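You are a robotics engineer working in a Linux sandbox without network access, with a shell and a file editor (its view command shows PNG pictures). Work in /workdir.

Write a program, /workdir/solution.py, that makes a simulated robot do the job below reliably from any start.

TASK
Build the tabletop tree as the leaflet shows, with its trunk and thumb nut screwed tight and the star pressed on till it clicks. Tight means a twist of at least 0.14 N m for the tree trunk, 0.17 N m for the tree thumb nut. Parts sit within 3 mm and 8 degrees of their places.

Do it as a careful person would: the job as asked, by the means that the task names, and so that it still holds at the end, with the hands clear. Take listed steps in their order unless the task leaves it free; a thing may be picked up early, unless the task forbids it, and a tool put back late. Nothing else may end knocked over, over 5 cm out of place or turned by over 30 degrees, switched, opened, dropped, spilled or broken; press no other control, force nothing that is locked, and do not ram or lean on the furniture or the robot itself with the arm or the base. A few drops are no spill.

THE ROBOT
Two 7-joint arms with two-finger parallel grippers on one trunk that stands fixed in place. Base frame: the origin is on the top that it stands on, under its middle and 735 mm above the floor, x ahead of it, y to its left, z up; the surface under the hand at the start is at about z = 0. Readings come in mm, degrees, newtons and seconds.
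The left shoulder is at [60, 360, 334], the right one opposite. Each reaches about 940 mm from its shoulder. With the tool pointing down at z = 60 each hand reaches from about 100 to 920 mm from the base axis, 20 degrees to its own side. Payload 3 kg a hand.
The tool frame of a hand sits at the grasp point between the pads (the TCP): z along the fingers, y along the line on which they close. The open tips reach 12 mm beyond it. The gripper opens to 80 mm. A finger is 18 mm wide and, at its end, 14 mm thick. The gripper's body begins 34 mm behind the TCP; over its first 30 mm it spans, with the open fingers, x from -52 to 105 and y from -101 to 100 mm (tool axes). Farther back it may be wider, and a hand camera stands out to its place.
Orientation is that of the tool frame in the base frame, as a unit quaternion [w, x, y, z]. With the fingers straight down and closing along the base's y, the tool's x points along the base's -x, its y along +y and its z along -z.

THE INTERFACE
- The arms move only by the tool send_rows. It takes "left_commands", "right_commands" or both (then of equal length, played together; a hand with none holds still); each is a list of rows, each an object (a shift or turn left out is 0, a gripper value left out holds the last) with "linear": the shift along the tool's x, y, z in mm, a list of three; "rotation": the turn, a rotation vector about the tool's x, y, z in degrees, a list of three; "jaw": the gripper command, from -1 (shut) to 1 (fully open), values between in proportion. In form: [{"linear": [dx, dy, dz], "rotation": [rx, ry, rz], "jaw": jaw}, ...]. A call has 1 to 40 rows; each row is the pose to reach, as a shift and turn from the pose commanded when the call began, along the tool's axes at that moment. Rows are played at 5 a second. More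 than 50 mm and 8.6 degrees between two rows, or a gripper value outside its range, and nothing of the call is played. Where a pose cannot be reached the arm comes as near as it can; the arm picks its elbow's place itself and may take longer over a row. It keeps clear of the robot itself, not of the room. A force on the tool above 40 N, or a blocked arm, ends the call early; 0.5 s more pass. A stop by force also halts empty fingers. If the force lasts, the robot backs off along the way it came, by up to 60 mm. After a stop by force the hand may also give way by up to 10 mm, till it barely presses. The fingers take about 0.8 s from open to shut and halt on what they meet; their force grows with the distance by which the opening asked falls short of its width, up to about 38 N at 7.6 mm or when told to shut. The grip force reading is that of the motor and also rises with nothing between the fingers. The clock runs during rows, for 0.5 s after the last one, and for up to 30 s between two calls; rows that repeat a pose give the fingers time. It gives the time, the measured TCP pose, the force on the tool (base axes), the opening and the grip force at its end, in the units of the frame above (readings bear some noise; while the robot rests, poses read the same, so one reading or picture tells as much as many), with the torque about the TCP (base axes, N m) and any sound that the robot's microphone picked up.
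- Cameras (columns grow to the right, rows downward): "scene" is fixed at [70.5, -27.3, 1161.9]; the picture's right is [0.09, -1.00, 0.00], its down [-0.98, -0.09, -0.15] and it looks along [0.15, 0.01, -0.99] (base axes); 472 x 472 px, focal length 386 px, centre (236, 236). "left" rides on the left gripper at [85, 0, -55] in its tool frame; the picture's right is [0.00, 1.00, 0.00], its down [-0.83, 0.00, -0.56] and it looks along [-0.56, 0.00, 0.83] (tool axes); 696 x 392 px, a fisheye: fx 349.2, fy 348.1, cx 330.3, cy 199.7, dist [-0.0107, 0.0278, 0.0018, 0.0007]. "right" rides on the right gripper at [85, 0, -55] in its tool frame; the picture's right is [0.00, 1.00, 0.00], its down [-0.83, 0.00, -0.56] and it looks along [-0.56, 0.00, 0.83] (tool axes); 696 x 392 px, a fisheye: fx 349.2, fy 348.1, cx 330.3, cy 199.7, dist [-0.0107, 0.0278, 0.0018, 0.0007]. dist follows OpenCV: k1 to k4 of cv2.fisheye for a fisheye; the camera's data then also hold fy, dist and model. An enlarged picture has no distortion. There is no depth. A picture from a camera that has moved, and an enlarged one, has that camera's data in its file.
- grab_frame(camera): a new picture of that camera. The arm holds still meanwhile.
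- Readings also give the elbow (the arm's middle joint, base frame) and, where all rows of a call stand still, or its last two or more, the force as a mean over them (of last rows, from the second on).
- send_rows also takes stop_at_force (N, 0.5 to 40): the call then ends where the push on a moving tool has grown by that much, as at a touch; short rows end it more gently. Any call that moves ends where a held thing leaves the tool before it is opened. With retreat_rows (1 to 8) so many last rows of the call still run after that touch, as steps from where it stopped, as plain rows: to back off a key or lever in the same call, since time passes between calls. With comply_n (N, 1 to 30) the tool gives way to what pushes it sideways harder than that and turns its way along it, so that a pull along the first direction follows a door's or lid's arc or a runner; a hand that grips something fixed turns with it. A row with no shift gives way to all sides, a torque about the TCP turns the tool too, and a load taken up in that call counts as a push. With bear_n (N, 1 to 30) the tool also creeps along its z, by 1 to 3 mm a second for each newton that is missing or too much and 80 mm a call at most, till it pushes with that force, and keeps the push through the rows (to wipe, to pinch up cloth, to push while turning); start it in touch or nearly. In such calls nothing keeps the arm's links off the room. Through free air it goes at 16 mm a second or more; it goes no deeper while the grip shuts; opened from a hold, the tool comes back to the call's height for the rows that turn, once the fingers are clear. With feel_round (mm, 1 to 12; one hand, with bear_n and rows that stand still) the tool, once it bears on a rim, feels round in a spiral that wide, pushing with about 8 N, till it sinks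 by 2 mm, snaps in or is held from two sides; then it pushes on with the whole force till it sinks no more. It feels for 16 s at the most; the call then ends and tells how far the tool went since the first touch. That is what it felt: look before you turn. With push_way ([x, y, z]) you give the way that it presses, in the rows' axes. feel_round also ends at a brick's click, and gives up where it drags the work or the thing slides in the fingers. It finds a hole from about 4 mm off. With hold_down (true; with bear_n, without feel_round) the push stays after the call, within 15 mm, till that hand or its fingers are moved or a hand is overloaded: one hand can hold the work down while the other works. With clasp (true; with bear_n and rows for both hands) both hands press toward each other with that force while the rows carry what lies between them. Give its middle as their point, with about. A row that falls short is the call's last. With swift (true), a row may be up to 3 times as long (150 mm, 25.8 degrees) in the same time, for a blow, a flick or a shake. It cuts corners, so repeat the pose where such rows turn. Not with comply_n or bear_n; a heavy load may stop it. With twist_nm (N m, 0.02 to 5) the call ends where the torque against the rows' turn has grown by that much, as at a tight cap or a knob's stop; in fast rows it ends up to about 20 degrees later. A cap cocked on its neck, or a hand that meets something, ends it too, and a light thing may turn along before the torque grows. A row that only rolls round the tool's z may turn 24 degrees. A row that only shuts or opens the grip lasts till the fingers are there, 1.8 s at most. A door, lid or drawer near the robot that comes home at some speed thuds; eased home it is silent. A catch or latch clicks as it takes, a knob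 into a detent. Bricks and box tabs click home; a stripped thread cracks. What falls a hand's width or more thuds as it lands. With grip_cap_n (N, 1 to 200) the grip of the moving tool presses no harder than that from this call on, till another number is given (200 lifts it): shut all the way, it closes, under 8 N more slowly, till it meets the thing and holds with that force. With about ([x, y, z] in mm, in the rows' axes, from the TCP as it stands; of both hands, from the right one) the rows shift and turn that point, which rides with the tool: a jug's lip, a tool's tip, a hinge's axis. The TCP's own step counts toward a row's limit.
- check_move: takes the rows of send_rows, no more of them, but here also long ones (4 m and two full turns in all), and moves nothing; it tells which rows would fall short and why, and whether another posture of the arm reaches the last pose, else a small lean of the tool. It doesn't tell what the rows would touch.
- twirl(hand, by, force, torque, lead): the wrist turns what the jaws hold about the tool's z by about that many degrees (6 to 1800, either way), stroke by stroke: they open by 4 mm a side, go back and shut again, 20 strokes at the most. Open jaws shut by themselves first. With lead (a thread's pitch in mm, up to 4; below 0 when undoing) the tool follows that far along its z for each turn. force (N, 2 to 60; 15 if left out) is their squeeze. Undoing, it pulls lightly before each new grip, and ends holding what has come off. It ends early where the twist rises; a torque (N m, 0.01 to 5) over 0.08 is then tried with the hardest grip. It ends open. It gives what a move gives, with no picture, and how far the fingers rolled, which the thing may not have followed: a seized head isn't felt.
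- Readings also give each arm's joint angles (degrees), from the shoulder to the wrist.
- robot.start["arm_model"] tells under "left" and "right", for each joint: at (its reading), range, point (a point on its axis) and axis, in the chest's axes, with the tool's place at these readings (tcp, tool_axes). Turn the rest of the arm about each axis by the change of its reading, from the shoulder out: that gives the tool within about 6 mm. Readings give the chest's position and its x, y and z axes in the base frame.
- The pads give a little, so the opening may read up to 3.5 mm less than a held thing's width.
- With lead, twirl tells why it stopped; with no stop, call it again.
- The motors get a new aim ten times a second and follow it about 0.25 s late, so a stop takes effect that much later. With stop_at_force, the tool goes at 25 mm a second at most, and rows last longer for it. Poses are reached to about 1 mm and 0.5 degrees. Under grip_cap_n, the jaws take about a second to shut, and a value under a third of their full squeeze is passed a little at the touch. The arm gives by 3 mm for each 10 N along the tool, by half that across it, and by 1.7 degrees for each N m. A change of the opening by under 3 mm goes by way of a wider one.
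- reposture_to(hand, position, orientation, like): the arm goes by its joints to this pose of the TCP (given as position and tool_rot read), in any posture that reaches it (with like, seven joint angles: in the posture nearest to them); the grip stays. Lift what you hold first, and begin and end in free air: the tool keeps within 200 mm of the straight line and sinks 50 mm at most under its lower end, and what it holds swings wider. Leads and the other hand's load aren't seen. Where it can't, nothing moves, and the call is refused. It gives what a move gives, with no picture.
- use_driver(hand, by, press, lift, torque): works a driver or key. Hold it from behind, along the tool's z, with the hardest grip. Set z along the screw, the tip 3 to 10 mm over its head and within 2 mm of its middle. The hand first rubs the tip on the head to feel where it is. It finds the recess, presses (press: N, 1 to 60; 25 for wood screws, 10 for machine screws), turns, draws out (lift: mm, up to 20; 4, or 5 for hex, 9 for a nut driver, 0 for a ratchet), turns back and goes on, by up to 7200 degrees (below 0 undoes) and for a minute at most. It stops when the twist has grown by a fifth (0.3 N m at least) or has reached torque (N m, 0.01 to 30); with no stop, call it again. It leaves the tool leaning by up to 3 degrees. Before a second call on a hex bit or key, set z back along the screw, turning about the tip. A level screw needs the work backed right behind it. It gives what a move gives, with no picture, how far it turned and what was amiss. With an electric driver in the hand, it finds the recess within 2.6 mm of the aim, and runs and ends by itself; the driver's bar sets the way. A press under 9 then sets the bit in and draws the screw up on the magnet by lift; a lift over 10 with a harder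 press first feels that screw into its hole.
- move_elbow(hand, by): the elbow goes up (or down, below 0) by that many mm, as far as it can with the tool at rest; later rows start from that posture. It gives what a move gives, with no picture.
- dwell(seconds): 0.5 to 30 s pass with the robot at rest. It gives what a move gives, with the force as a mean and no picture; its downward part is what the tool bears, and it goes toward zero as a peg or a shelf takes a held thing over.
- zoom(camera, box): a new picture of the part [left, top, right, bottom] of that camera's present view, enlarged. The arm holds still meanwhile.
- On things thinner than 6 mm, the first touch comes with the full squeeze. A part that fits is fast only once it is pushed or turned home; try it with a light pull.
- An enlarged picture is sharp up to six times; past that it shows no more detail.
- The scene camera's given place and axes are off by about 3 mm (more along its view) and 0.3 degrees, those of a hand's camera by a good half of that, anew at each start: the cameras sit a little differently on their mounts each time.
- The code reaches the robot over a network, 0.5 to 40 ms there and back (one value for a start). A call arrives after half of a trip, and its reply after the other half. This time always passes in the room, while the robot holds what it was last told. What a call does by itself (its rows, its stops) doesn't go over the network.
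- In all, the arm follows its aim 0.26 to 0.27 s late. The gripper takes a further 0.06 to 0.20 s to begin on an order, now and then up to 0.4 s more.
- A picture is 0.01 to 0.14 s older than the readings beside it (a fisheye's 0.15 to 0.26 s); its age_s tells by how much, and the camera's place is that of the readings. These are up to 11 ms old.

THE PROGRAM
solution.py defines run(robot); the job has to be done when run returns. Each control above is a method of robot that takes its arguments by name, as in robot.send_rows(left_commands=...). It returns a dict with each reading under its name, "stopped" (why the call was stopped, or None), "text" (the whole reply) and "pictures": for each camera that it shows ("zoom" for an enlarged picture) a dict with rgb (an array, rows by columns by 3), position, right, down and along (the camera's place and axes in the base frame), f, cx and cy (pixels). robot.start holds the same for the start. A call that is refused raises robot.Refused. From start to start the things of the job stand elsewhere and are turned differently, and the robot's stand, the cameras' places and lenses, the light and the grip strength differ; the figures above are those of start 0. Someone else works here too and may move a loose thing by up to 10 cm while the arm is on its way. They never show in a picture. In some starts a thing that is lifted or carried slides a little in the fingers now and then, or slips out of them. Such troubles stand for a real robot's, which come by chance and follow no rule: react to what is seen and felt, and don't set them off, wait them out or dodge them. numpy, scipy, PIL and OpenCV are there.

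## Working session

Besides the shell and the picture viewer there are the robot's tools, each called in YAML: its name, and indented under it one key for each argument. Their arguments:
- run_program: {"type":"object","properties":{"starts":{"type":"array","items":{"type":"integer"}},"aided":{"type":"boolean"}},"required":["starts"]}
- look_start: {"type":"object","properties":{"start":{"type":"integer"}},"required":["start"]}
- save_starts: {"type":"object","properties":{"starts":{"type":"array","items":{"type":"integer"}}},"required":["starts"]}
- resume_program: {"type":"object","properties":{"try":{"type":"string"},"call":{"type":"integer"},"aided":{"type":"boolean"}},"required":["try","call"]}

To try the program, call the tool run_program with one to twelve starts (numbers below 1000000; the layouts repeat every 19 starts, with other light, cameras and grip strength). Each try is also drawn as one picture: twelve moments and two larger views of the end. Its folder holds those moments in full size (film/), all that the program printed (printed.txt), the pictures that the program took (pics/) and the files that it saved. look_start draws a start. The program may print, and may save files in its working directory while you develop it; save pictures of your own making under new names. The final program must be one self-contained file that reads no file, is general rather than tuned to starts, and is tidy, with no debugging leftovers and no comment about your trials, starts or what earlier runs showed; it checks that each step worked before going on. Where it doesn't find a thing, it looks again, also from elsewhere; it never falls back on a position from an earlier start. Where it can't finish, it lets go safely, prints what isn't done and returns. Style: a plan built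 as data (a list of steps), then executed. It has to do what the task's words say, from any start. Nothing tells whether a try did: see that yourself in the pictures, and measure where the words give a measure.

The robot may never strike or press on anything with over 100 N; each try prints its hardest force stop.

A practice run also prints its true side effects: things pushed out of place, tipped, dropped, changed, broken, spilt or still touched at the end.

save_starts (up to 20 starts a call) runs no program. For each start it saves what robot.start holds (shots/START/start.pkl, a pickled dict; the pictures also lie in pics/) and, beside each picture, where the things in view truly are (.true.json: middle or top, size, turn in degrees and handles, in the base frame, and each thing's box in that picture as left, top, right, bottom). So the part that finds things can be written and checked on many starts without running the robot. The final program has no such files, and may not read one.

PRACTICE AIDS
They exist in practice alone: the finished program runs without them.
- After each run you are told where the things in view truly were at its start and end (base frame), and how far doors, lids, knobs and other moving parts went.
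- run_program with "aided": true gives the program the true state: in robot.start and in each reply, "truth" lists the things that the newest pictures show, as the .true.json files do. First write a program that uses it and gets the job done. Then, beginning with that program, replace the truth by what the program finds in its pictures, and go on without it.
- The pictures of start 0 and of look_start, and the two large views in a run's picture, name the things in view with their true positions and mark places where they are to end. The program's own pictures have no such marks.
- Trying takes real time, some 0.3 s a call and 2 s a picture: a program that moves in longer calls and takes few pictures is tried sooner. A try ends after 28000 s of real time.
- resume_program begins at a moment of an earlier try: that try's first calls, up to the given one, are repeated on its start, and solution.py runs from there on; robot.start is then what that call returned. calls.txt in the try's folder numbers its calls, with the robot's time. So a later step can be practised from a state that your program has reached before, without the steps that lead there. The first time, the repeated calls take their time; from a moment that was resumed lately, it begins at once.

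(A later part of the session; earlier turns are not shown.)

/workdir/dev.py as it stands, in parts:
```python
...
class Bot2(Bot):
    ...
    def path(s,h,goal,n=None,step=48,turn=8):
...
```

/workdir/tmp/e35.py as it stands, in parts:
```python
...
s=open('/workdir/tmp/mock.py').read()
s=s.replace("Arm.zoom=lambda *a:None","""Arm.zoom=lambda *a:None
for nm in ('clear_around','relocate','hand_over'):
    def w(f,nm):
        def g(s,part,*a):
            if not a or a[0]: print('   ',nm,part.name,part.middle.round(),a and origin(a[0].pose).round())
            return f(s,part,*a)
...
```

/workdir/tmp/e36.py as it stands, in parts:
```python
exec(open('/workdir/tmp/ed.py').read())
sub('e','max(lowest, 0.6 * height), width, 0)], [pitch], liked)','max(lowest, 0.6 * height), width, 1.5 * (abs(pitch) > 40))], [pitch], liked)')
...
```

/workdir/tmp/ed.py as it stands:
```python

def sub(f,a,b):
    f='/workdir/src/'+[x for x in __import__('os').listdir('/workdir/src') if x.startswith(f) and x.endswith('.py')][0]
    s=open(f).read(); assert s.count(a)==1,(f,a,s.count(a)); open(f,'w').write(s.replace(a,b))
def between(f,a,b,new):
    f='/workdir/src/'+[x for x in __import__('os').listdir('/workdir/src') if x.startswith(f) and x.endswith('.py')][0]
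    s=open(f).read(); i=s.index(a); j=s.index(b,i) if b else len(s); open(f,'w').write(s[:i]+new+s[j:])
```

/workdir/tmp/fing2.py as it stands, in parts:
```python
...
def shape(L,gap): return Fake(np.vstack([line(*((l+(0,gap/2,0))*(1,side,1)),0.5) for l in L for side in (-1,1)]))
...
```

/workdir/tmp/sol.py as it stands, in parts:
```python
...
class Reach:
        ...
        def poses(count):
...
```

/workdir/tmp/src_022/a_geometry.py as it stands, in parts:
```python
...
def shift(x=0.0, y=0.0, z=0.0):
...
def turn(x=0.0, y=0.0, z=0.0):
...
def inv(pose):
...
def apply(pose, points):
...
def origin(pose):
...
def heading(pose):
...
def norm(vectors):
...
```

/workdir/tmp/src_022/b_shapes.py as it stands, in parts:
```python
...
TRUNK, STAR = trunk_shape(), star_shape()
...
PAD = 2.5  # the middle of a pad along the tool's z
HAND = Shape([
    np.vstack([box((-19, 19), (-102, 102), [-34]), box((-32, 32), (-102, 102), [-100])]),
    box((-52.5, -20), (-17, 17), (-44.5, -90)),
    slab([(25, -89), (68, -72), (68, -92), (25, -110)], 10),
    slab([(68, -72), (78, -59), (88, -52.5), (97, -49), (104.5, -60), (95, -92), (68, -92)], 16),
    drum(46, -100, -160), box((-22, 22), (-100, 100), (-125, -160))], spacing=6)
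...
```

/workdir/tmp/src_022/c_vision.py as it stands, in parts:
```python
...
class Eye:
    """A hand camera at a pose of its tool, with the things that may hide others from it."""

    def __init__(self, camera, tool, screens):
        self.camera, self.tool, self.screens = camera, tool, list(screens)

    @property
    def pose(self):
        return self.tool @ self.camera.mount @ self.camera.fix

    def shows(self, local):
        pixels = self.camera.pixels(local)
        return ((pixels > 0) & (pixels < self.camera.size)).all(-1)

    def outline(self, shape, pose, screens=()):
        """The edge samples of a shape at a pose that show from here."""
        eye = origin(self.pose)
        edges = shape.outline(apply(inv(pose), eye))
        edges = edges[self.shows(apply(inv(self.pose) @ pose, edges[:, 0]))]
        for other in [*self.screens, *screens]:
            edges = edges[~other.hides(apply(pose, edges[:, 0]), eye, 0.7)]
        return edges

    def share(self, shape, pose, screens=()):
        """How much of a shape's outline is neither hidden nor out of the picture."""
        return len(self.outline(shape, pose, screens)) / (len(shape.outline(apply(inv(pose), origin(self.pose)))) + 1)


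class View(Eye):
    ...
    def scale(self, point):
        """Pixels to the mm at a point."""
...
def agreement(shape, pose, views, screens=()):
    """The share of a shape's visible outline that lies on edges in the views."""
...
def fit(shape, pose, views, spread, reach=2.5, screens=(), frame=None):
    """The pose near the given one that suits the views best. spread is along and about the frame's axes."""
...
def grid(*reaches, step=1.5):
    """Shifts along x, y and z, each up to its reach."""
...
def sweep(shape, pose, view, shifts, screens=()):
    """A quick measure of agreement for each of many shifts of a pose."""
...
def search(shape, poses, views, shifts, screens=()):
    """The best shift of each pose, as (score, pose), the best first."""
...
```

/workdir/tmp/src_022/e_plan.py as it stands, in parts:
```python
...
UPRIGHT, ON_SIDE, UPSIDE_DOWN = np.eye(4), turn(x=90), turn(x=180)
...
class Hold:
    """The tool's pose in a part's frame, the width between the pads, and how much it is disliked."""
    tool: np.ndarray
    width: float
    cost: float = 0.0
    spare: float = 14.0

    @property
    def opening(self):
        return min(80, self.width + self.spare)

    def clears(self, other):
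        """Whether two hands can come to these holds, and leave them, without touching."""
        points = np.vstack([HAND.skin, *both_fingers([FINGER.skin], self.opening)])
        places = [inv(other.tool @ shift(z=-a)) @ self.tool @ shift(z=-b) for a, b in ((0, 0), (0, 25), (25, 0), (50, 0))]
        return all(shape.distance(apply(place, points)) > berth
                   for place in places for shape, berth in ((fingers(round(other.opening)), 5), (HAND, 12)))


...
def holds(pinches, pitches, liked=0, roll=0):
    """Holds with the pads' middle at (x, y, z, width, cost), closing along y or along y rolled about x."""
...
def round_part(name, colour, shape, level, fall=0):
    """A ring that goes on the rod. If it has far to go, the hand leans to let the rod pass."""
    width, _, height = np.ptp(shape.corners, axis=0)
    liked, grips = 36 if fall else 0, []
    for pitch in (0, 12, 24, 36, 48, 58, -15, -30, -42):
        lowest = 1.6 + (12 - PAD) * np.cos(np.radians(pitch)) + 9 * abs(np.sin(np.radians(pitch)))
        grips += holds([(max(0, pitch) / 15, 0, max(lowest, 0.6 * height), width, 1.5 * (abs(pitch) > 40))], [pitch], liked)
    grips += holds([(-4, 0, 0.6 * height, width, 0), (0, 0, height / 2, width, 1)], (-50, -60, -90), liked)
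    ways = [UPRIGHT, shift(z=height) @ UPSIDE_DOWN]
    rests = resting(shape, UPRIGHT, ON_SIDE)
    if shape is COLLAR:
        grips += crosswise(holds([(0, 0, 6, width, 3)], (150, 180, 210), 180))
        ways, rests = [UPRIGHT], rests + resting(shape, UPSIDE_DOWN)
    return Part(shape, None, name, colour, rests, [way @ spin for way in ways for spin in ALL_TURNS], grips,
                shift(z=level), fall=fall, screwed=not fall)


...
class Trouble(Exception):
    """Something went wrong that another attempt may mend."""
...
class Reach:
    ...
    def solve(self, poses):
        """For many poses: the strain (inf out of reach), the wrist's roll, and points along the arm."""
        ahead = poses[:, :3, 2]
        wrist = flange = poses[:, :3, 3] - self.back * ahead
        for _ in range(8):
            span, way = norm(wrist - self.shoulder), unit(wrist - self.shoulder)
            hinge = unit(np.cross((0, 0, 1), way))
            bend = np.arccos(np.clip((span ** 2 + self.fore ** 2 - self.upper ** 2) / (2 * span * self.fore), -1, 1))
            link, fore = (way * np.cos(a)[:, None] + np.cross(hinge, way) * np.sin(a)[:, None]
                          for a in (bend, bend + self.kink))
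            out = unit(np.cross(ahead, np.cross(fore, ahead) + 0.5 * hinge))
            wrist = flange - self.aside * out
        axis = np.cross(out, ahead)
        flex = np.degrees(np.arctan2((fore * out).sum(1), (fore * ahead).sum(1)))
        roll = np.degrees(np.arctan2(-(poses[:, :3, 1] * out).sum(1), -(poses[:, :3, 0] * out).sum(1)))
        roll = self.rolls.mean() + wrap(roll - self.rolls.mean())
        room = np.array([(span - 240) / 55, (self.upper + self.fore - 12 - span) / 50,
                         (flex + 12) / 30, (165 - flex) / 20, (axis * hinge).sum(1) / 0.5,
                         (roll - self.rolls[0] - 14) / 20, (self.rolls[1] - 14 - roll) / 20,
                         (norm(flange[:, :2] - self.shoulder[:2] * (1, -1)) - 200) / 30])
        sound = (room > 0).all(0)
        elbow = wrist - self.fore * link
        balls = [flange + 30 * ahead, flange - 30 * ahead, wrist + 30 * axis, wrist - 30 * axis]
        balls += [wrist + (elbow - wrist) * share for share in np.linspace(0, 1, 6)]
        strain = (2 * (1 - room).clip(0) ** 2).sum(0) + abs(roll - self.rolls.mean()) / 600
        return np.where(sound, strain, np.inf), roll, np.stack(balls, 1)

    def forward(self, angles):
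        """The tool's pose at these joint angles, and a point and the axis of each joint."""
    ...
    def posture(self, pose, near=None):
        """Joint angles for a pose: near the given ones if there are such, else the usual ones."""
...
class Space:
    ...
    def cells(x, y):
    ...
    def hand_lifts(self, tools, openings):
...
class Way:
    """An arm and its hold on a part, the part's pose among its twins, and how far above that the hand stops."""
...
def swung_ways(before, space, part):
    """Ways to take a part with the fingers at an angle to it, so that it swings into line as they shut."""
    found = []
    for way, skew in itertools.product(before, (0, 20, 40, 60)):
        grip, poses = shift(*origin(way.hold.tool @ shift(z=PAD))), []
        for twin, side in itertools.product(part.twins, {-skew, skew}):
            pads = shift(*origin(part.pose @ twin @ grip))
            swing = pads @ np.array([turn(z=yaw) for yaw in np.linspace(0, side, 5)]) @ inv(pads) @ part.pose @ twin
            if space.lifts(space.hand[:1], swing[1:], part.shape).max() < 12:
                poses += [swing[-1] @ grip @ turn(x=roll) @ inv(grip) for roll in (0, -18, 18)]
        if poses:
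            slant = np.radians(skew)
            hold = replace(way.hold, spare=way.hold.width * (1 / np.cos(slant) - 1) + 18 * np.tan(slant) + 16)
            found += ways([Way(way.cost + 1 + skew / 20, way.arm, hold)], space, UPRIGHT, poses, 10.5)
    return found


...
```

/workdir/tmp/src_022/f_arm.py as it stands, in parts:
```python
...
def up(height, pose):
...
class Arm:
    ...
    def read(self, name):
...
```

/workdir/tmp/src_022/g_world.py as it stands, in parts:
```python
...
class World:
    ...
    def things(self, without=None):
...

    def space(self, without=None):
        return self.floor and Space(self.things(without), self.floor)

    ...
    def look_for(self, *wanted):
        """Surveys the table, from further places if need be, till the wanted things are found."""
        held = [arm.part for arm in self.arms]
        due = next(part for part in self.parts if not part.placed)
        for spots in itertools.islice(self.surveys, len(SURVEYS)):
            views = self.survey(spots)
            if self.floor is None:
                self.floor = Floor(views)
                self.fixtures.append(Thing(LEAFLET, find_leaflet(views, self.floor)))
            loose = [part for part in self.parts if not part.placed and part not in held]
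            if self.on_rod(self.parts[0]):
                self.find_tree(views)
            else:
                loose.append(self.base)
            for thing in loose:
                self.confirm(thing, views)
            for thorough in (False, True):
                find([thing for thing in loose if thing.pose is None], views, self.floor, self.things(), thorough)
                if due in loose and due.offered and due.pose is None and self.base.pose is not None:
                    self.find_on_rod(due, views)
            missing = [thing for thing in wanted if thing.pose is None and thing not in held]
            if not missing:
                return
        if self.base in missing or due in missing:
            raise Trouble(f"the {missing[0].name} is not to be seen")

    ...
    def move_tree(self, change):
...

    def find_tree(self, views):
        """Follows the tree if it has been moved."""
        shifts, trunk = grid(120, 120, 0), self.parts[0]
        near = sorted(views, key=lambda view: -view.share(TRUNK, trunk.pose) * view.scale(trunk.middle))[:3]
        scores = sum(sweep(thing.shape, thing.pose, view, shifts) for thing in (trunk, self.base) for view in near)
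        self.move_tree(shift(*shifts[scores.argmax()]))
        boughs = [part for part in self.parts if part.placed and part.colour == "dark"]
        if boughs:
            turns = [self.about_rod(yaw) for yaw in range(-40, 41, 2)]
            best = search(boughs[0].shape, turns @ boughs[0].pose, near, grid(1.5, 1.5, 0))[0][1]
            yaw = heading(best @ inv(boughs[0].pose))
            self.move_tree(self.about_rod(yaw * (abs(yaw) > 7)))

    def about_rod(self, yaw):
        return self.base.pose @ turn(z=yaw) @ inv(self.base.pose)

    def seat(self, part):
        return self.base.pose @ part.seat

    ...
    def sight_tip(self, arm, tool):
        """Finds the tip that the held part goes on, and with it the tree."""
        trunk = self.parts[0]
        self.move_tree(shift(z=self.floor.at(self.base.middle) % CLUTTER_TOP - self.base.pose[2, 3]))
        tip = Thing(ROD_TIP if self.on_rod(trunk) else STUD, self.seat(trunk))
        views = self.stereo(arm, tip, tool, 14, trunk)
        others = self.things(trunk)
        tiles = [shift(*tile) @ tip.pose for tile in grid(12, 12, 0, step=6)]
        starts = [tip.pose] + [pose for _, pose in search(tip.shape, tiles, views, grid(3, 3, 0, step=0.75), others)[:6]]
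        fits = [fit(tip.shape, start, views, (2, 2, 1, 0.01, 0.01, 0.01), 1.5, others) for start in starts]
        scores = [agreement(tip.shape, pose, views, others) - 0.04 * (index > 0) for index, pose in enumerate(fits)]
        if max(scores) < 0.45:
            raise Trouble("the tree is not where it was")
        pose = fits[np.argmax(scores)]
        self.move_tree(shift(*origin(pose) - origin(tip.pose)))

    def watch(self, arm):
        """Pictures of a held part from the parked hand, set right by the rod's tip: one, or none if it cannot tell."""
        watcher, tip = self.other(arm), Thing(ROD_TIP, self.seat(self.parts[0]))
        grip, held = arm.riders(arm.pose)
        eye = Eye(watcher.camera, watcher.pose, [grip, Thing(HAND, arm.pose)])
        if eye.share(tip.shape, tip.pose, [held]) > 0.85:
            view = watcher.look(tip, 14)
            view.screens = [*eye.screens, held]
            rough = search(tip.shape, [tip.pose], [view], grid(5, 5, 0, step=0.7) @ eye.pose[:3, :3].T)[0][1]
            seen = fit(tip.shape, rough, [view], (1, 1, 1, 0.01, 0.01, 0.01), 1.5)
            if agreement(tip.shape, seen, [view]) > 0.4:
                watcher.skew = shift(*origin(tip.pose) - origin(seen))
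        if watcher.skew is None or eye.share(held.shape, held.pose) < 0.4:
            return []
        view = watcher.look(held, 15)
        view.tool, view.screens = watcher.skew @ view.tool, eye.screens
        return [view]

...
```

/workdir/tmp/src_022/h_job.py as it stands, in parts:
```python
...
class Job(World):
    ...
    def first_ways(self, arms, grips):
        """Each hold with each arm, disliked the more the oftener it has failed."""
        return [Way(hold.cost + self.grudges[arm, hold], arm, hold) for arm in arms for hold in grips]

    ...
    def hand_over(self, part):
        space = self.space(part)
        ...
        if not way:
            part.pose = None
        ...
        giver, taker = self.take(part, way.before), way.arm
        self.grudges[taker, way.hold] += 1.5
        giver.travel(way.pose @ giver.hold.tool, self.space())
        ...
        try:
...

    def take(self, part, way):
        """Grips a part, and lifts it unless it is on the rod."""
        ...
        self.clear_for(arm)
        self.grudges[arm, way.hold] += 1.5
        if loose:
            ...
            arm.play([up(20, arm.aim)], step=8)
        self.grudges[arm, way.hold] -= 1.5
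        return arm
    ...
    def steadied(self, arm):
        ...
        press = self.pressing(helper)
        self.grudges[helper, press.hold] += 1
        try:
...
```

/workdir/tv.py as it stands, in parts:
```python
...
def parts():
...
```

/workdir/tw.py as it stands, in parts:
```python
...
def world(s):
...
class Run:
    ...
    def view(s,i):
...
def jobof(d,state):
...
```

```bash
cd /workdir; cat > tmp/t25.py <<'EOF'
import sys; sys.path.insert(0,'/workdir')
exec(open('/workdir/tw.py').read())
J=jobof('022_start134',10); b=J.parts[10]; print(b.middle)
for p in J.parts[11:]: p.pose=None
S=J.space(b)
O=pickle.load(open('runs/023_start134/out.pkl','rb'))
for side,pitch,yaw,t in O:
    if 'every row' in t or (side,pitch)==('left',48) and yaw in(30,45):
        arm=J.arms[side=='right']; T=shift(78,-228,0)@turn(z=yaw)@holds([(0,0,15,24,0)],[pitch])[0].tool
        st=[arm.reach.solve(up(r,T)[None]) for r in (0,80,200)]; B=st[0][2][0]
        A=S.arm[0].take(S.cells(B[:,0],B[:,1]))-B[:,2]
        try: q=arm.reach.posture(T).round()
        except Trouble: q=None
        hp=apply(T,HAND.skin); 
        print(side[0],pitch,yaw,'OK' if 'every' in t else 'NO',[round(float(s[0][0]),1) for s in st],'L %.0f'%S.hand_lifts(T[None],[38])[0,0],'A %.0f'%A.max(),B[A.argmax()].round(),q,'col %.0f palm %.0f'%(norm(hp[:,:2]-(60,-360)).min(),norm(apply(T,[(0,-102,-67),(0,102,-67)])[:,:2]-(60,-360)).min()))
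EOF
python3 tmp/t25.py
```

```text
[466.8 557.6  12.2]
l 48 30 NO [0.4, 0.3, 0.2] L -1 A -66 [ 194. -161.  135.] [ 80.  40.   0. 116.  86.  44.  34.] col 96 palm 133
l 48 45 NO [1.2, 0.6, 0.2] L -1 A -66 [ 172. -134.  135.] [ 83.  38.   0. 119. 105.  37.  31.] col 102 palm 159
l 48 60 OK [inf, 1.1, 1.2] L -1 A 779 [ 72. -53. 163.] [ 86.  37.   0. 120. 126.  31.  25.] col 103 palm 182
l 48 75 OK [1.8, inf, inf] L -1 A 816 [ 43. -31. 126.] [ 88.  37.   0. 119. 150.  26.  16.] col 106 palm 203
l 58 45 OK [inf, 2.1, 0.9] L 9 A -31 [222. -84. 142.] [ 79.  40.   0. 120. 110.  48.  23.] col 118 palm 166
l 58 60 OK [inf, inf, 1.4] L 9 A 621 [ 91.  -3. 321.] [ 82.  38.   0. 123. 131.  44.  17.] col 121 palm 189
l 58 75 OK [inf, inf, inf] L 18 A 770 [ 43. -64. 172.] [ 85.  37.   0. 124. 154.  41.  10.] col 124 palm 209
l -42 225 OK [0.4, 0.1, 0.1] L 25 A 545 [ 92.  28. 397.] [  85.   38.    0.  118.  100.   31. -143.] col 116 palm 154
l -42 240 OK [0.8, 0.3, 0.1] L 16 A 780 [ 73. -52. 162.] [  88.   37.    0.  118.  120.   24. -148.] col 120 palm 177
l -55 225 OK [inf, 1.5, 0.5] L 48 A -49 [ 182. -124.  118.] [  80.   39.    0.  120.  109.   45. -155.] col 125 palm 164
l -55 240 OK [inf, inf, 0.7] L 39 A 690 [ 87. -39. 252.] [  83.   38.    0.  122.  130.   40. -161.] col 136 palm 187
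l -55 255 OK [inf, inf, 1.2] L 39 A 772 [ 36. -64. 170.] [  86.   37.    0.  123.  153.   36. -169.] col 141 palm 207
r 48 45 OK [1.8, inf, inf] L -1 A -66 [ 172. -134.  135.] [ -1.  31.  46. 168. -26.  43.  33.] col 102 palm 159
r 48 60 OK [1.3, inf, inf] L -1 A -75 [ 145. -112.  135.] [ -2.  37.  50. 165. -40.  52.  38.] col 103 palm 182
r 48 75 OK [1.1, inf, 1.7] L -1 A -75 [113. -99. 135.] [ -2.  45.  55. 162. -52.  64.  41.] col 106 palm 203
r 48 90 OK [1.1, inf, 1.7] L 35 A 767 [ 78. -50. 175.] [ -4.  58.  60. 160. -64.  80.  44.] col 105 palm 202
r 48 105 OK [1.3, inf, inf] L 22 A 767 [ 32. -56. 175.] None col 103 palm 182
r 48 120 OK [1.8, inf, inf] L 2 A 767 [-11. -74. 175.] None col 102 palm 158
r 58 45 OK [0.2, 1.2, 1.1] L 9 A -31 [222. -84. 142.] [ -1.  40.  44. 161. -26.  55.  34.] col 118 palm 166
r 58 60 OK [0.1, 0.7, 0.6] L 9 A -50 [154. -96. 110.] [ -2.  47.  49. 158. -40.  66.  40.] col 121 palm 189
r 58 75 OK [0.1, 0.5, 0.4] L 18 A -50 [117. -81. 110.] [ -0.  55.  54. 155. -49.  76.  43.] col 124 palm 209
r 58 90 OK [0.1, 0.5, 0.4] L 51 A 800 [ 78. -25. 142.] [ -4.  71.  59. 153. -62.  96.  48.] col 124 palm 209
```

```bash
cd /workdir; cat > tmp/e37.py <<'EOF'
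exec(open('/workdir/tmp/ed.py').read())
# tip
between('g','        fits = [fit(tip.shape, start, views, (2, 2, 1, 0.01','    def watch(','''        fits = [fit(tip.shape, start, views, (2, 2, 1, 0.01, 0.01, 0.01), 1.5, others) for start in starts]
        top = [part for part in self.parts if part.placed][-1:]
        found = []
        for change in (shift(*origin(pose) - origin(tip.pose)) for pose in fits):
            own = min(agreement(tip.shape, change @ tip.pose, [view], others) for view in views)
            below = sum(agreement(part.shape, change @ part.pose, views, self.things(part)) for part in top)
            found.append((own + below - (0.04 + 0.08 * len(top)) * (norm(origin(change)) > 2.5), own, change))
        _, own, change = max(found, key=first)
        if own < 0.38:
            raise Trouble("the tree is not where it was")
        self.move_tree(change)

''')
between('g','    def find_tree(','    def about_rod(','''    def find_tree(self, views):
        """Follows the tree if it has been moved. If only its top bough has been turned, that is no longer placed."""
        shifts, trunk = grid(120, 120, 0), self.parts[0]
        near = sorted(views, key=lambda view: -view.share(TRUNK, trunk.pose) * view.scale(trunk.middle))[:3]
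        scores = sum(sweep(thing.shape, thing.pose, view, shifts) for thing in (trunk, self.base) for view in near)
        moved = norm(shifts[scores.argmax()])
        if moved > 4:
            self.move_tree(shift(*shifts[scores.argmax()]))
        for top in [part for part in self.parts if part.placed and part.lopsided][-1:]:
            turns = [self.about_rod(yaw) for yaw in range(-44, 45, 2)]
            best = search(top.shape, turns @ top.pose, near, grid(3, 3, 0), self.things(top))[0][1]
            yaw = heading(best @ inv(top.pose))
            if abs(yaw) > 5 and moved > 15:
                self.move_tree(self.about_rod(yaw))
            elif abs(yaw) > 5:
                top.pose, top.placed = self.about_rod(yaw) @ top.pose, False

''')
sub('g','''        held = [arm.part for arm in self.arms]
        due = next(part for part in self.parts if not part.placed)
''','''        held, due = [arm.part for arm in self.arms], self.due
''')
sub('g','''    def space(self, without=None):''','''    @property
    def due(self):
        return next((part for part in self.parts if not part.placed), None)

    def space(self, without=None):''')
# reach
sub('e','''        room = np.array([(span - 240) / 55, ''','''        palm = np.array([flange + 140 * ahead + side * poses[:, :3, 1] for side in (-102, 102)])
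        column = self.shoulder[:2] * (1, -1)
        room = np.array([(span - 218) / 77, ''')
sub('e','''(norm(flange[:, :2] - self.shoulder[:2] * (1, -1)) - 200) / 30])''','''(norm(flange[:, :2] - column) - 200) / 30, (norm(palm[..., :2] - column).min(0) - 170) / 20])''')
sub('e','''        strain = (2 * (1 - room).clip(0) ** 2).sum(0) + abs(roll - self.rolls.mean()) / 600
''','''        strain = (2 * (1 - room).clip(0) ** 2).sum(0) + (250 - span).clip(0) / 6 + abs(roll - self.rolls.mean()) / 600
''')
sub('e','(0, 12, 24, 36, 48, 58, -15, -30, -42)','(0, 12, 24, 36, 48, -15, -30, -42)')
# swung
sub('e','''        grip, poses = shift(*origin(way.hold.tool @ shift(z=PAD))), []
''','''        grip, poses = shift(*origin(way.hold.tool @ shift(z=PAD))), []
        height = apply(part.pose, part.shape.corners)[:, 2].max() - (part.pose @ grip)[2, 3]
''')
sub('e','space, UPRIGHT, poses, 10.5)','space, UPRIGHT, poses, np.clip(height - 1, 2, 10.5))')
sub('e','''    spare: float = 14.0
''','''    spare: float = 14.0
    grudges: dict = field(default_factory=collections.Counter)  # by arm, for the times that it has failed
''')
sub('h','''Way(hold.cost + self.grudges[arm, hold], arm, hold)''','''Way(hold.cost + hold.grudges[arm], arm, hold)''')
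sub('h','self.grudges[taker, way.hold] += 1.5','way.hold.grudges[taker] += 1.5')
sub('h','self.grudges[arm, way.hold] += 1.5','way.hold.grudges[arm] += 1.5')
sub('h','self.grudges[arm, way.hold] -= 1.5','way.hold.grudges[arm] -= 1.5')
sub('h','self.grudges[helper, press.hold] += 1','press.hold.grudges[helper] += 1')
EOF
python3 tmp/e37.py; grep -n "grudges\|replace(" src/*.py | cut -c1-150; python3 - <<'EOF'
import sys; sys.path.insert(0,'/workdir')
exec(open('/workdir/tw.py').read())
J=world(1); R=J.arms[1].reach
for q4 in (160,165,170,172,174):
    T,p,a=R.forward([0,0,0,q4,0,60,0]); print(q4,norm(p[4]-p[1]).round())
EOF
grep -n -B3 -A4 "held thing left" runs/022_start161/log.txt | cut -c1-230 | head -14
```

```text
src/e_plan.py:14:    grudges: dict = field(default_factory=collections.Counter)  # by arm, for the times that it has failed
src/e_plan.py:57:    return [replace(hold, tool=turn(z=90) @ hold.tool) for hold in grips]
src/e_plan.py:328:            hold = replace(way.hold, spare=way.hold.width * (1 / np.cos(slant) - 1) + 18 * np.tan(slant) + 16)
src/h_job.py:13:STEADYING = {side: [replace(hold, tool=turn(z=side * yaw) @ hold.tool) for yaw in range(35, 95, 5)
src/h_job.py:23:        self.grudges = collections.Counter()
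src/h_job.py:27:        return [Way(hold.cost + hold.grudges[arm], arm, hold) for arm in arms for hold in grips]
src/h_job.py:36:        return [replace(way, pose=self.about_rod(90 * part.screwed) @ way.pose) for way in found]
src/h_job.py:145:        way.hold.grudges[taker] += 1.5
src/h_job.py:167:        way.hold.grudges[arm] += 1.5
src/h_job.py:188:        way.hold.grudges[arm] -= 1.5
src/h_job.py:344:        press.hold.grudges[helper] += 1
src/h_job.py:423:        costs = {(arm, side): cost / len(FOOT_WAY) + self.grudges[arm, side] for arm in self.arms for side, cost in
src/h_job.py:428:        self.grudges[arm, side] += 1
160 292.0
165 264.0
170 235.0
172 224.0
174 213.0
367- 933   578   #315 send_ r n3  p[440.7, -335.0, 104.8] F[0.0, -0.7, 0.0] Tz0.01 gap0.0 q[139, -11, 58, -191] 
368- 933   578 sight_tip TROUBLE the longest pale bough has left the fingers
369- 933   578 PRINT longest pale bough: the longest pale bough has left the fingers
370: 934   579   #316 repos r n0  p[440.7, -334.8, 104.6] F[0.2, -0.9, -0.2] Tz0.02 gap0.0 q[139, -11, 58, -191] stopped (right hand): the held thing left the tool; the commanded pose is now the measured one
371: 934   579 look_for TROUBLE the right arm was stopped: stopped (right hand): the held thing left the tool; the commanded pose is now the measured one
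372: 934   579 PRINT longest pale bough: the right arm was stopped: stopped (right hand): the held thing left the tool; the commanded pose is now the measured one
373- 936   582   #317 repos r n0  p[507.2, -358.4, 413.3] F[0.6, 0.1, -0.2] Tz-0.01 gap0.0 q[117, -6, 89, -96] 
374- 939   585   #318 repos r n0  p[330.0, -370.2, 700.3] F[-0.5, 0.0, -0.2] Tz0.02 gap0.0 q[94, 0, 120, -2] 
375- 941   587   #319 repos l n0  p[545.8, 229.6, 434.2] F[-0.2, 0.6, 0.2] Tz0.00 gap60.1 q[94, 5, 104, 13] 
376- 942   588   #320 send_ l n2  p[545.4, 230.0, 433.8] F[0.8, 0.2, 0.1] Tz-0.01 gap79.8 q[94, 5, 104, 13] 
```

```bash
cd /workdir; ls; wc -l src/*.py; cat tmp/ed.py; cat build.py
```

```text
__pycache__
build.py
dev.py
devlog.py
mont.py
pics
runs
shots
solution.py
src
start0
tmp
tv.py
tw.py
    83 src/a_geometry.py
   176 src/b_shapes.py
   243 src/c_vision.py
   243 src/d_scene.py
   352 src/e_plan.py
   207 src/f_arm.py
   226 src/g_world.py
   506 src/h_job.py
  2036 total

def sub(f,a,b):
    f='/workdir/src/'+[x for x in __import__('os').listdir('/workdir/src') if x.startswith(f) and x.endswith('.py')][0]
    s=open(f).read(); assert s.count(a)==1,(f,a,s.count(a)); open(f,'w').write(s.replace(a,b))
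def between(f,a,b,new):
    f='/workdir/src/'+[x for x in __import__('os').listdir('/workdir/src') if x.startswith(f) and x.endswith('.py')][0]
    s=open(f).read(); i=s.index(a); j=s.index(b,i) if b else len(s); open(f,'w').write(s[:i]+new+s[j:])
"""python3 build.py [final | key=value ...]  (script=FILE, state=FILE, stop=N)"""
import sys,glob
src=''.join(open(f).read() for f in sorted(glob.glob('/workdir/src/[a-z]_*.py')))
if sys.argv[1:]!=['final']:
    cfg=dict(a.split('=',1) for a in sys.argv[1:])
    if 'script' in cfg: cfg['script']=open(cfg['script']).read()
    if 'stop' in cfg: cfg['stop']=int(cfg['stop'])
    src+="\n\n_run = run\ndef run(robot):\n    import sys; sys.path.insert(0,'/workdir'); import devlog\n    devlog.main(globals(),robot,%r)\n"%cfg
compile(src,'solution.py','exec'); open('/workdir/solution.py','w').write(src); print(len(src.split('\n')),'lines')
```

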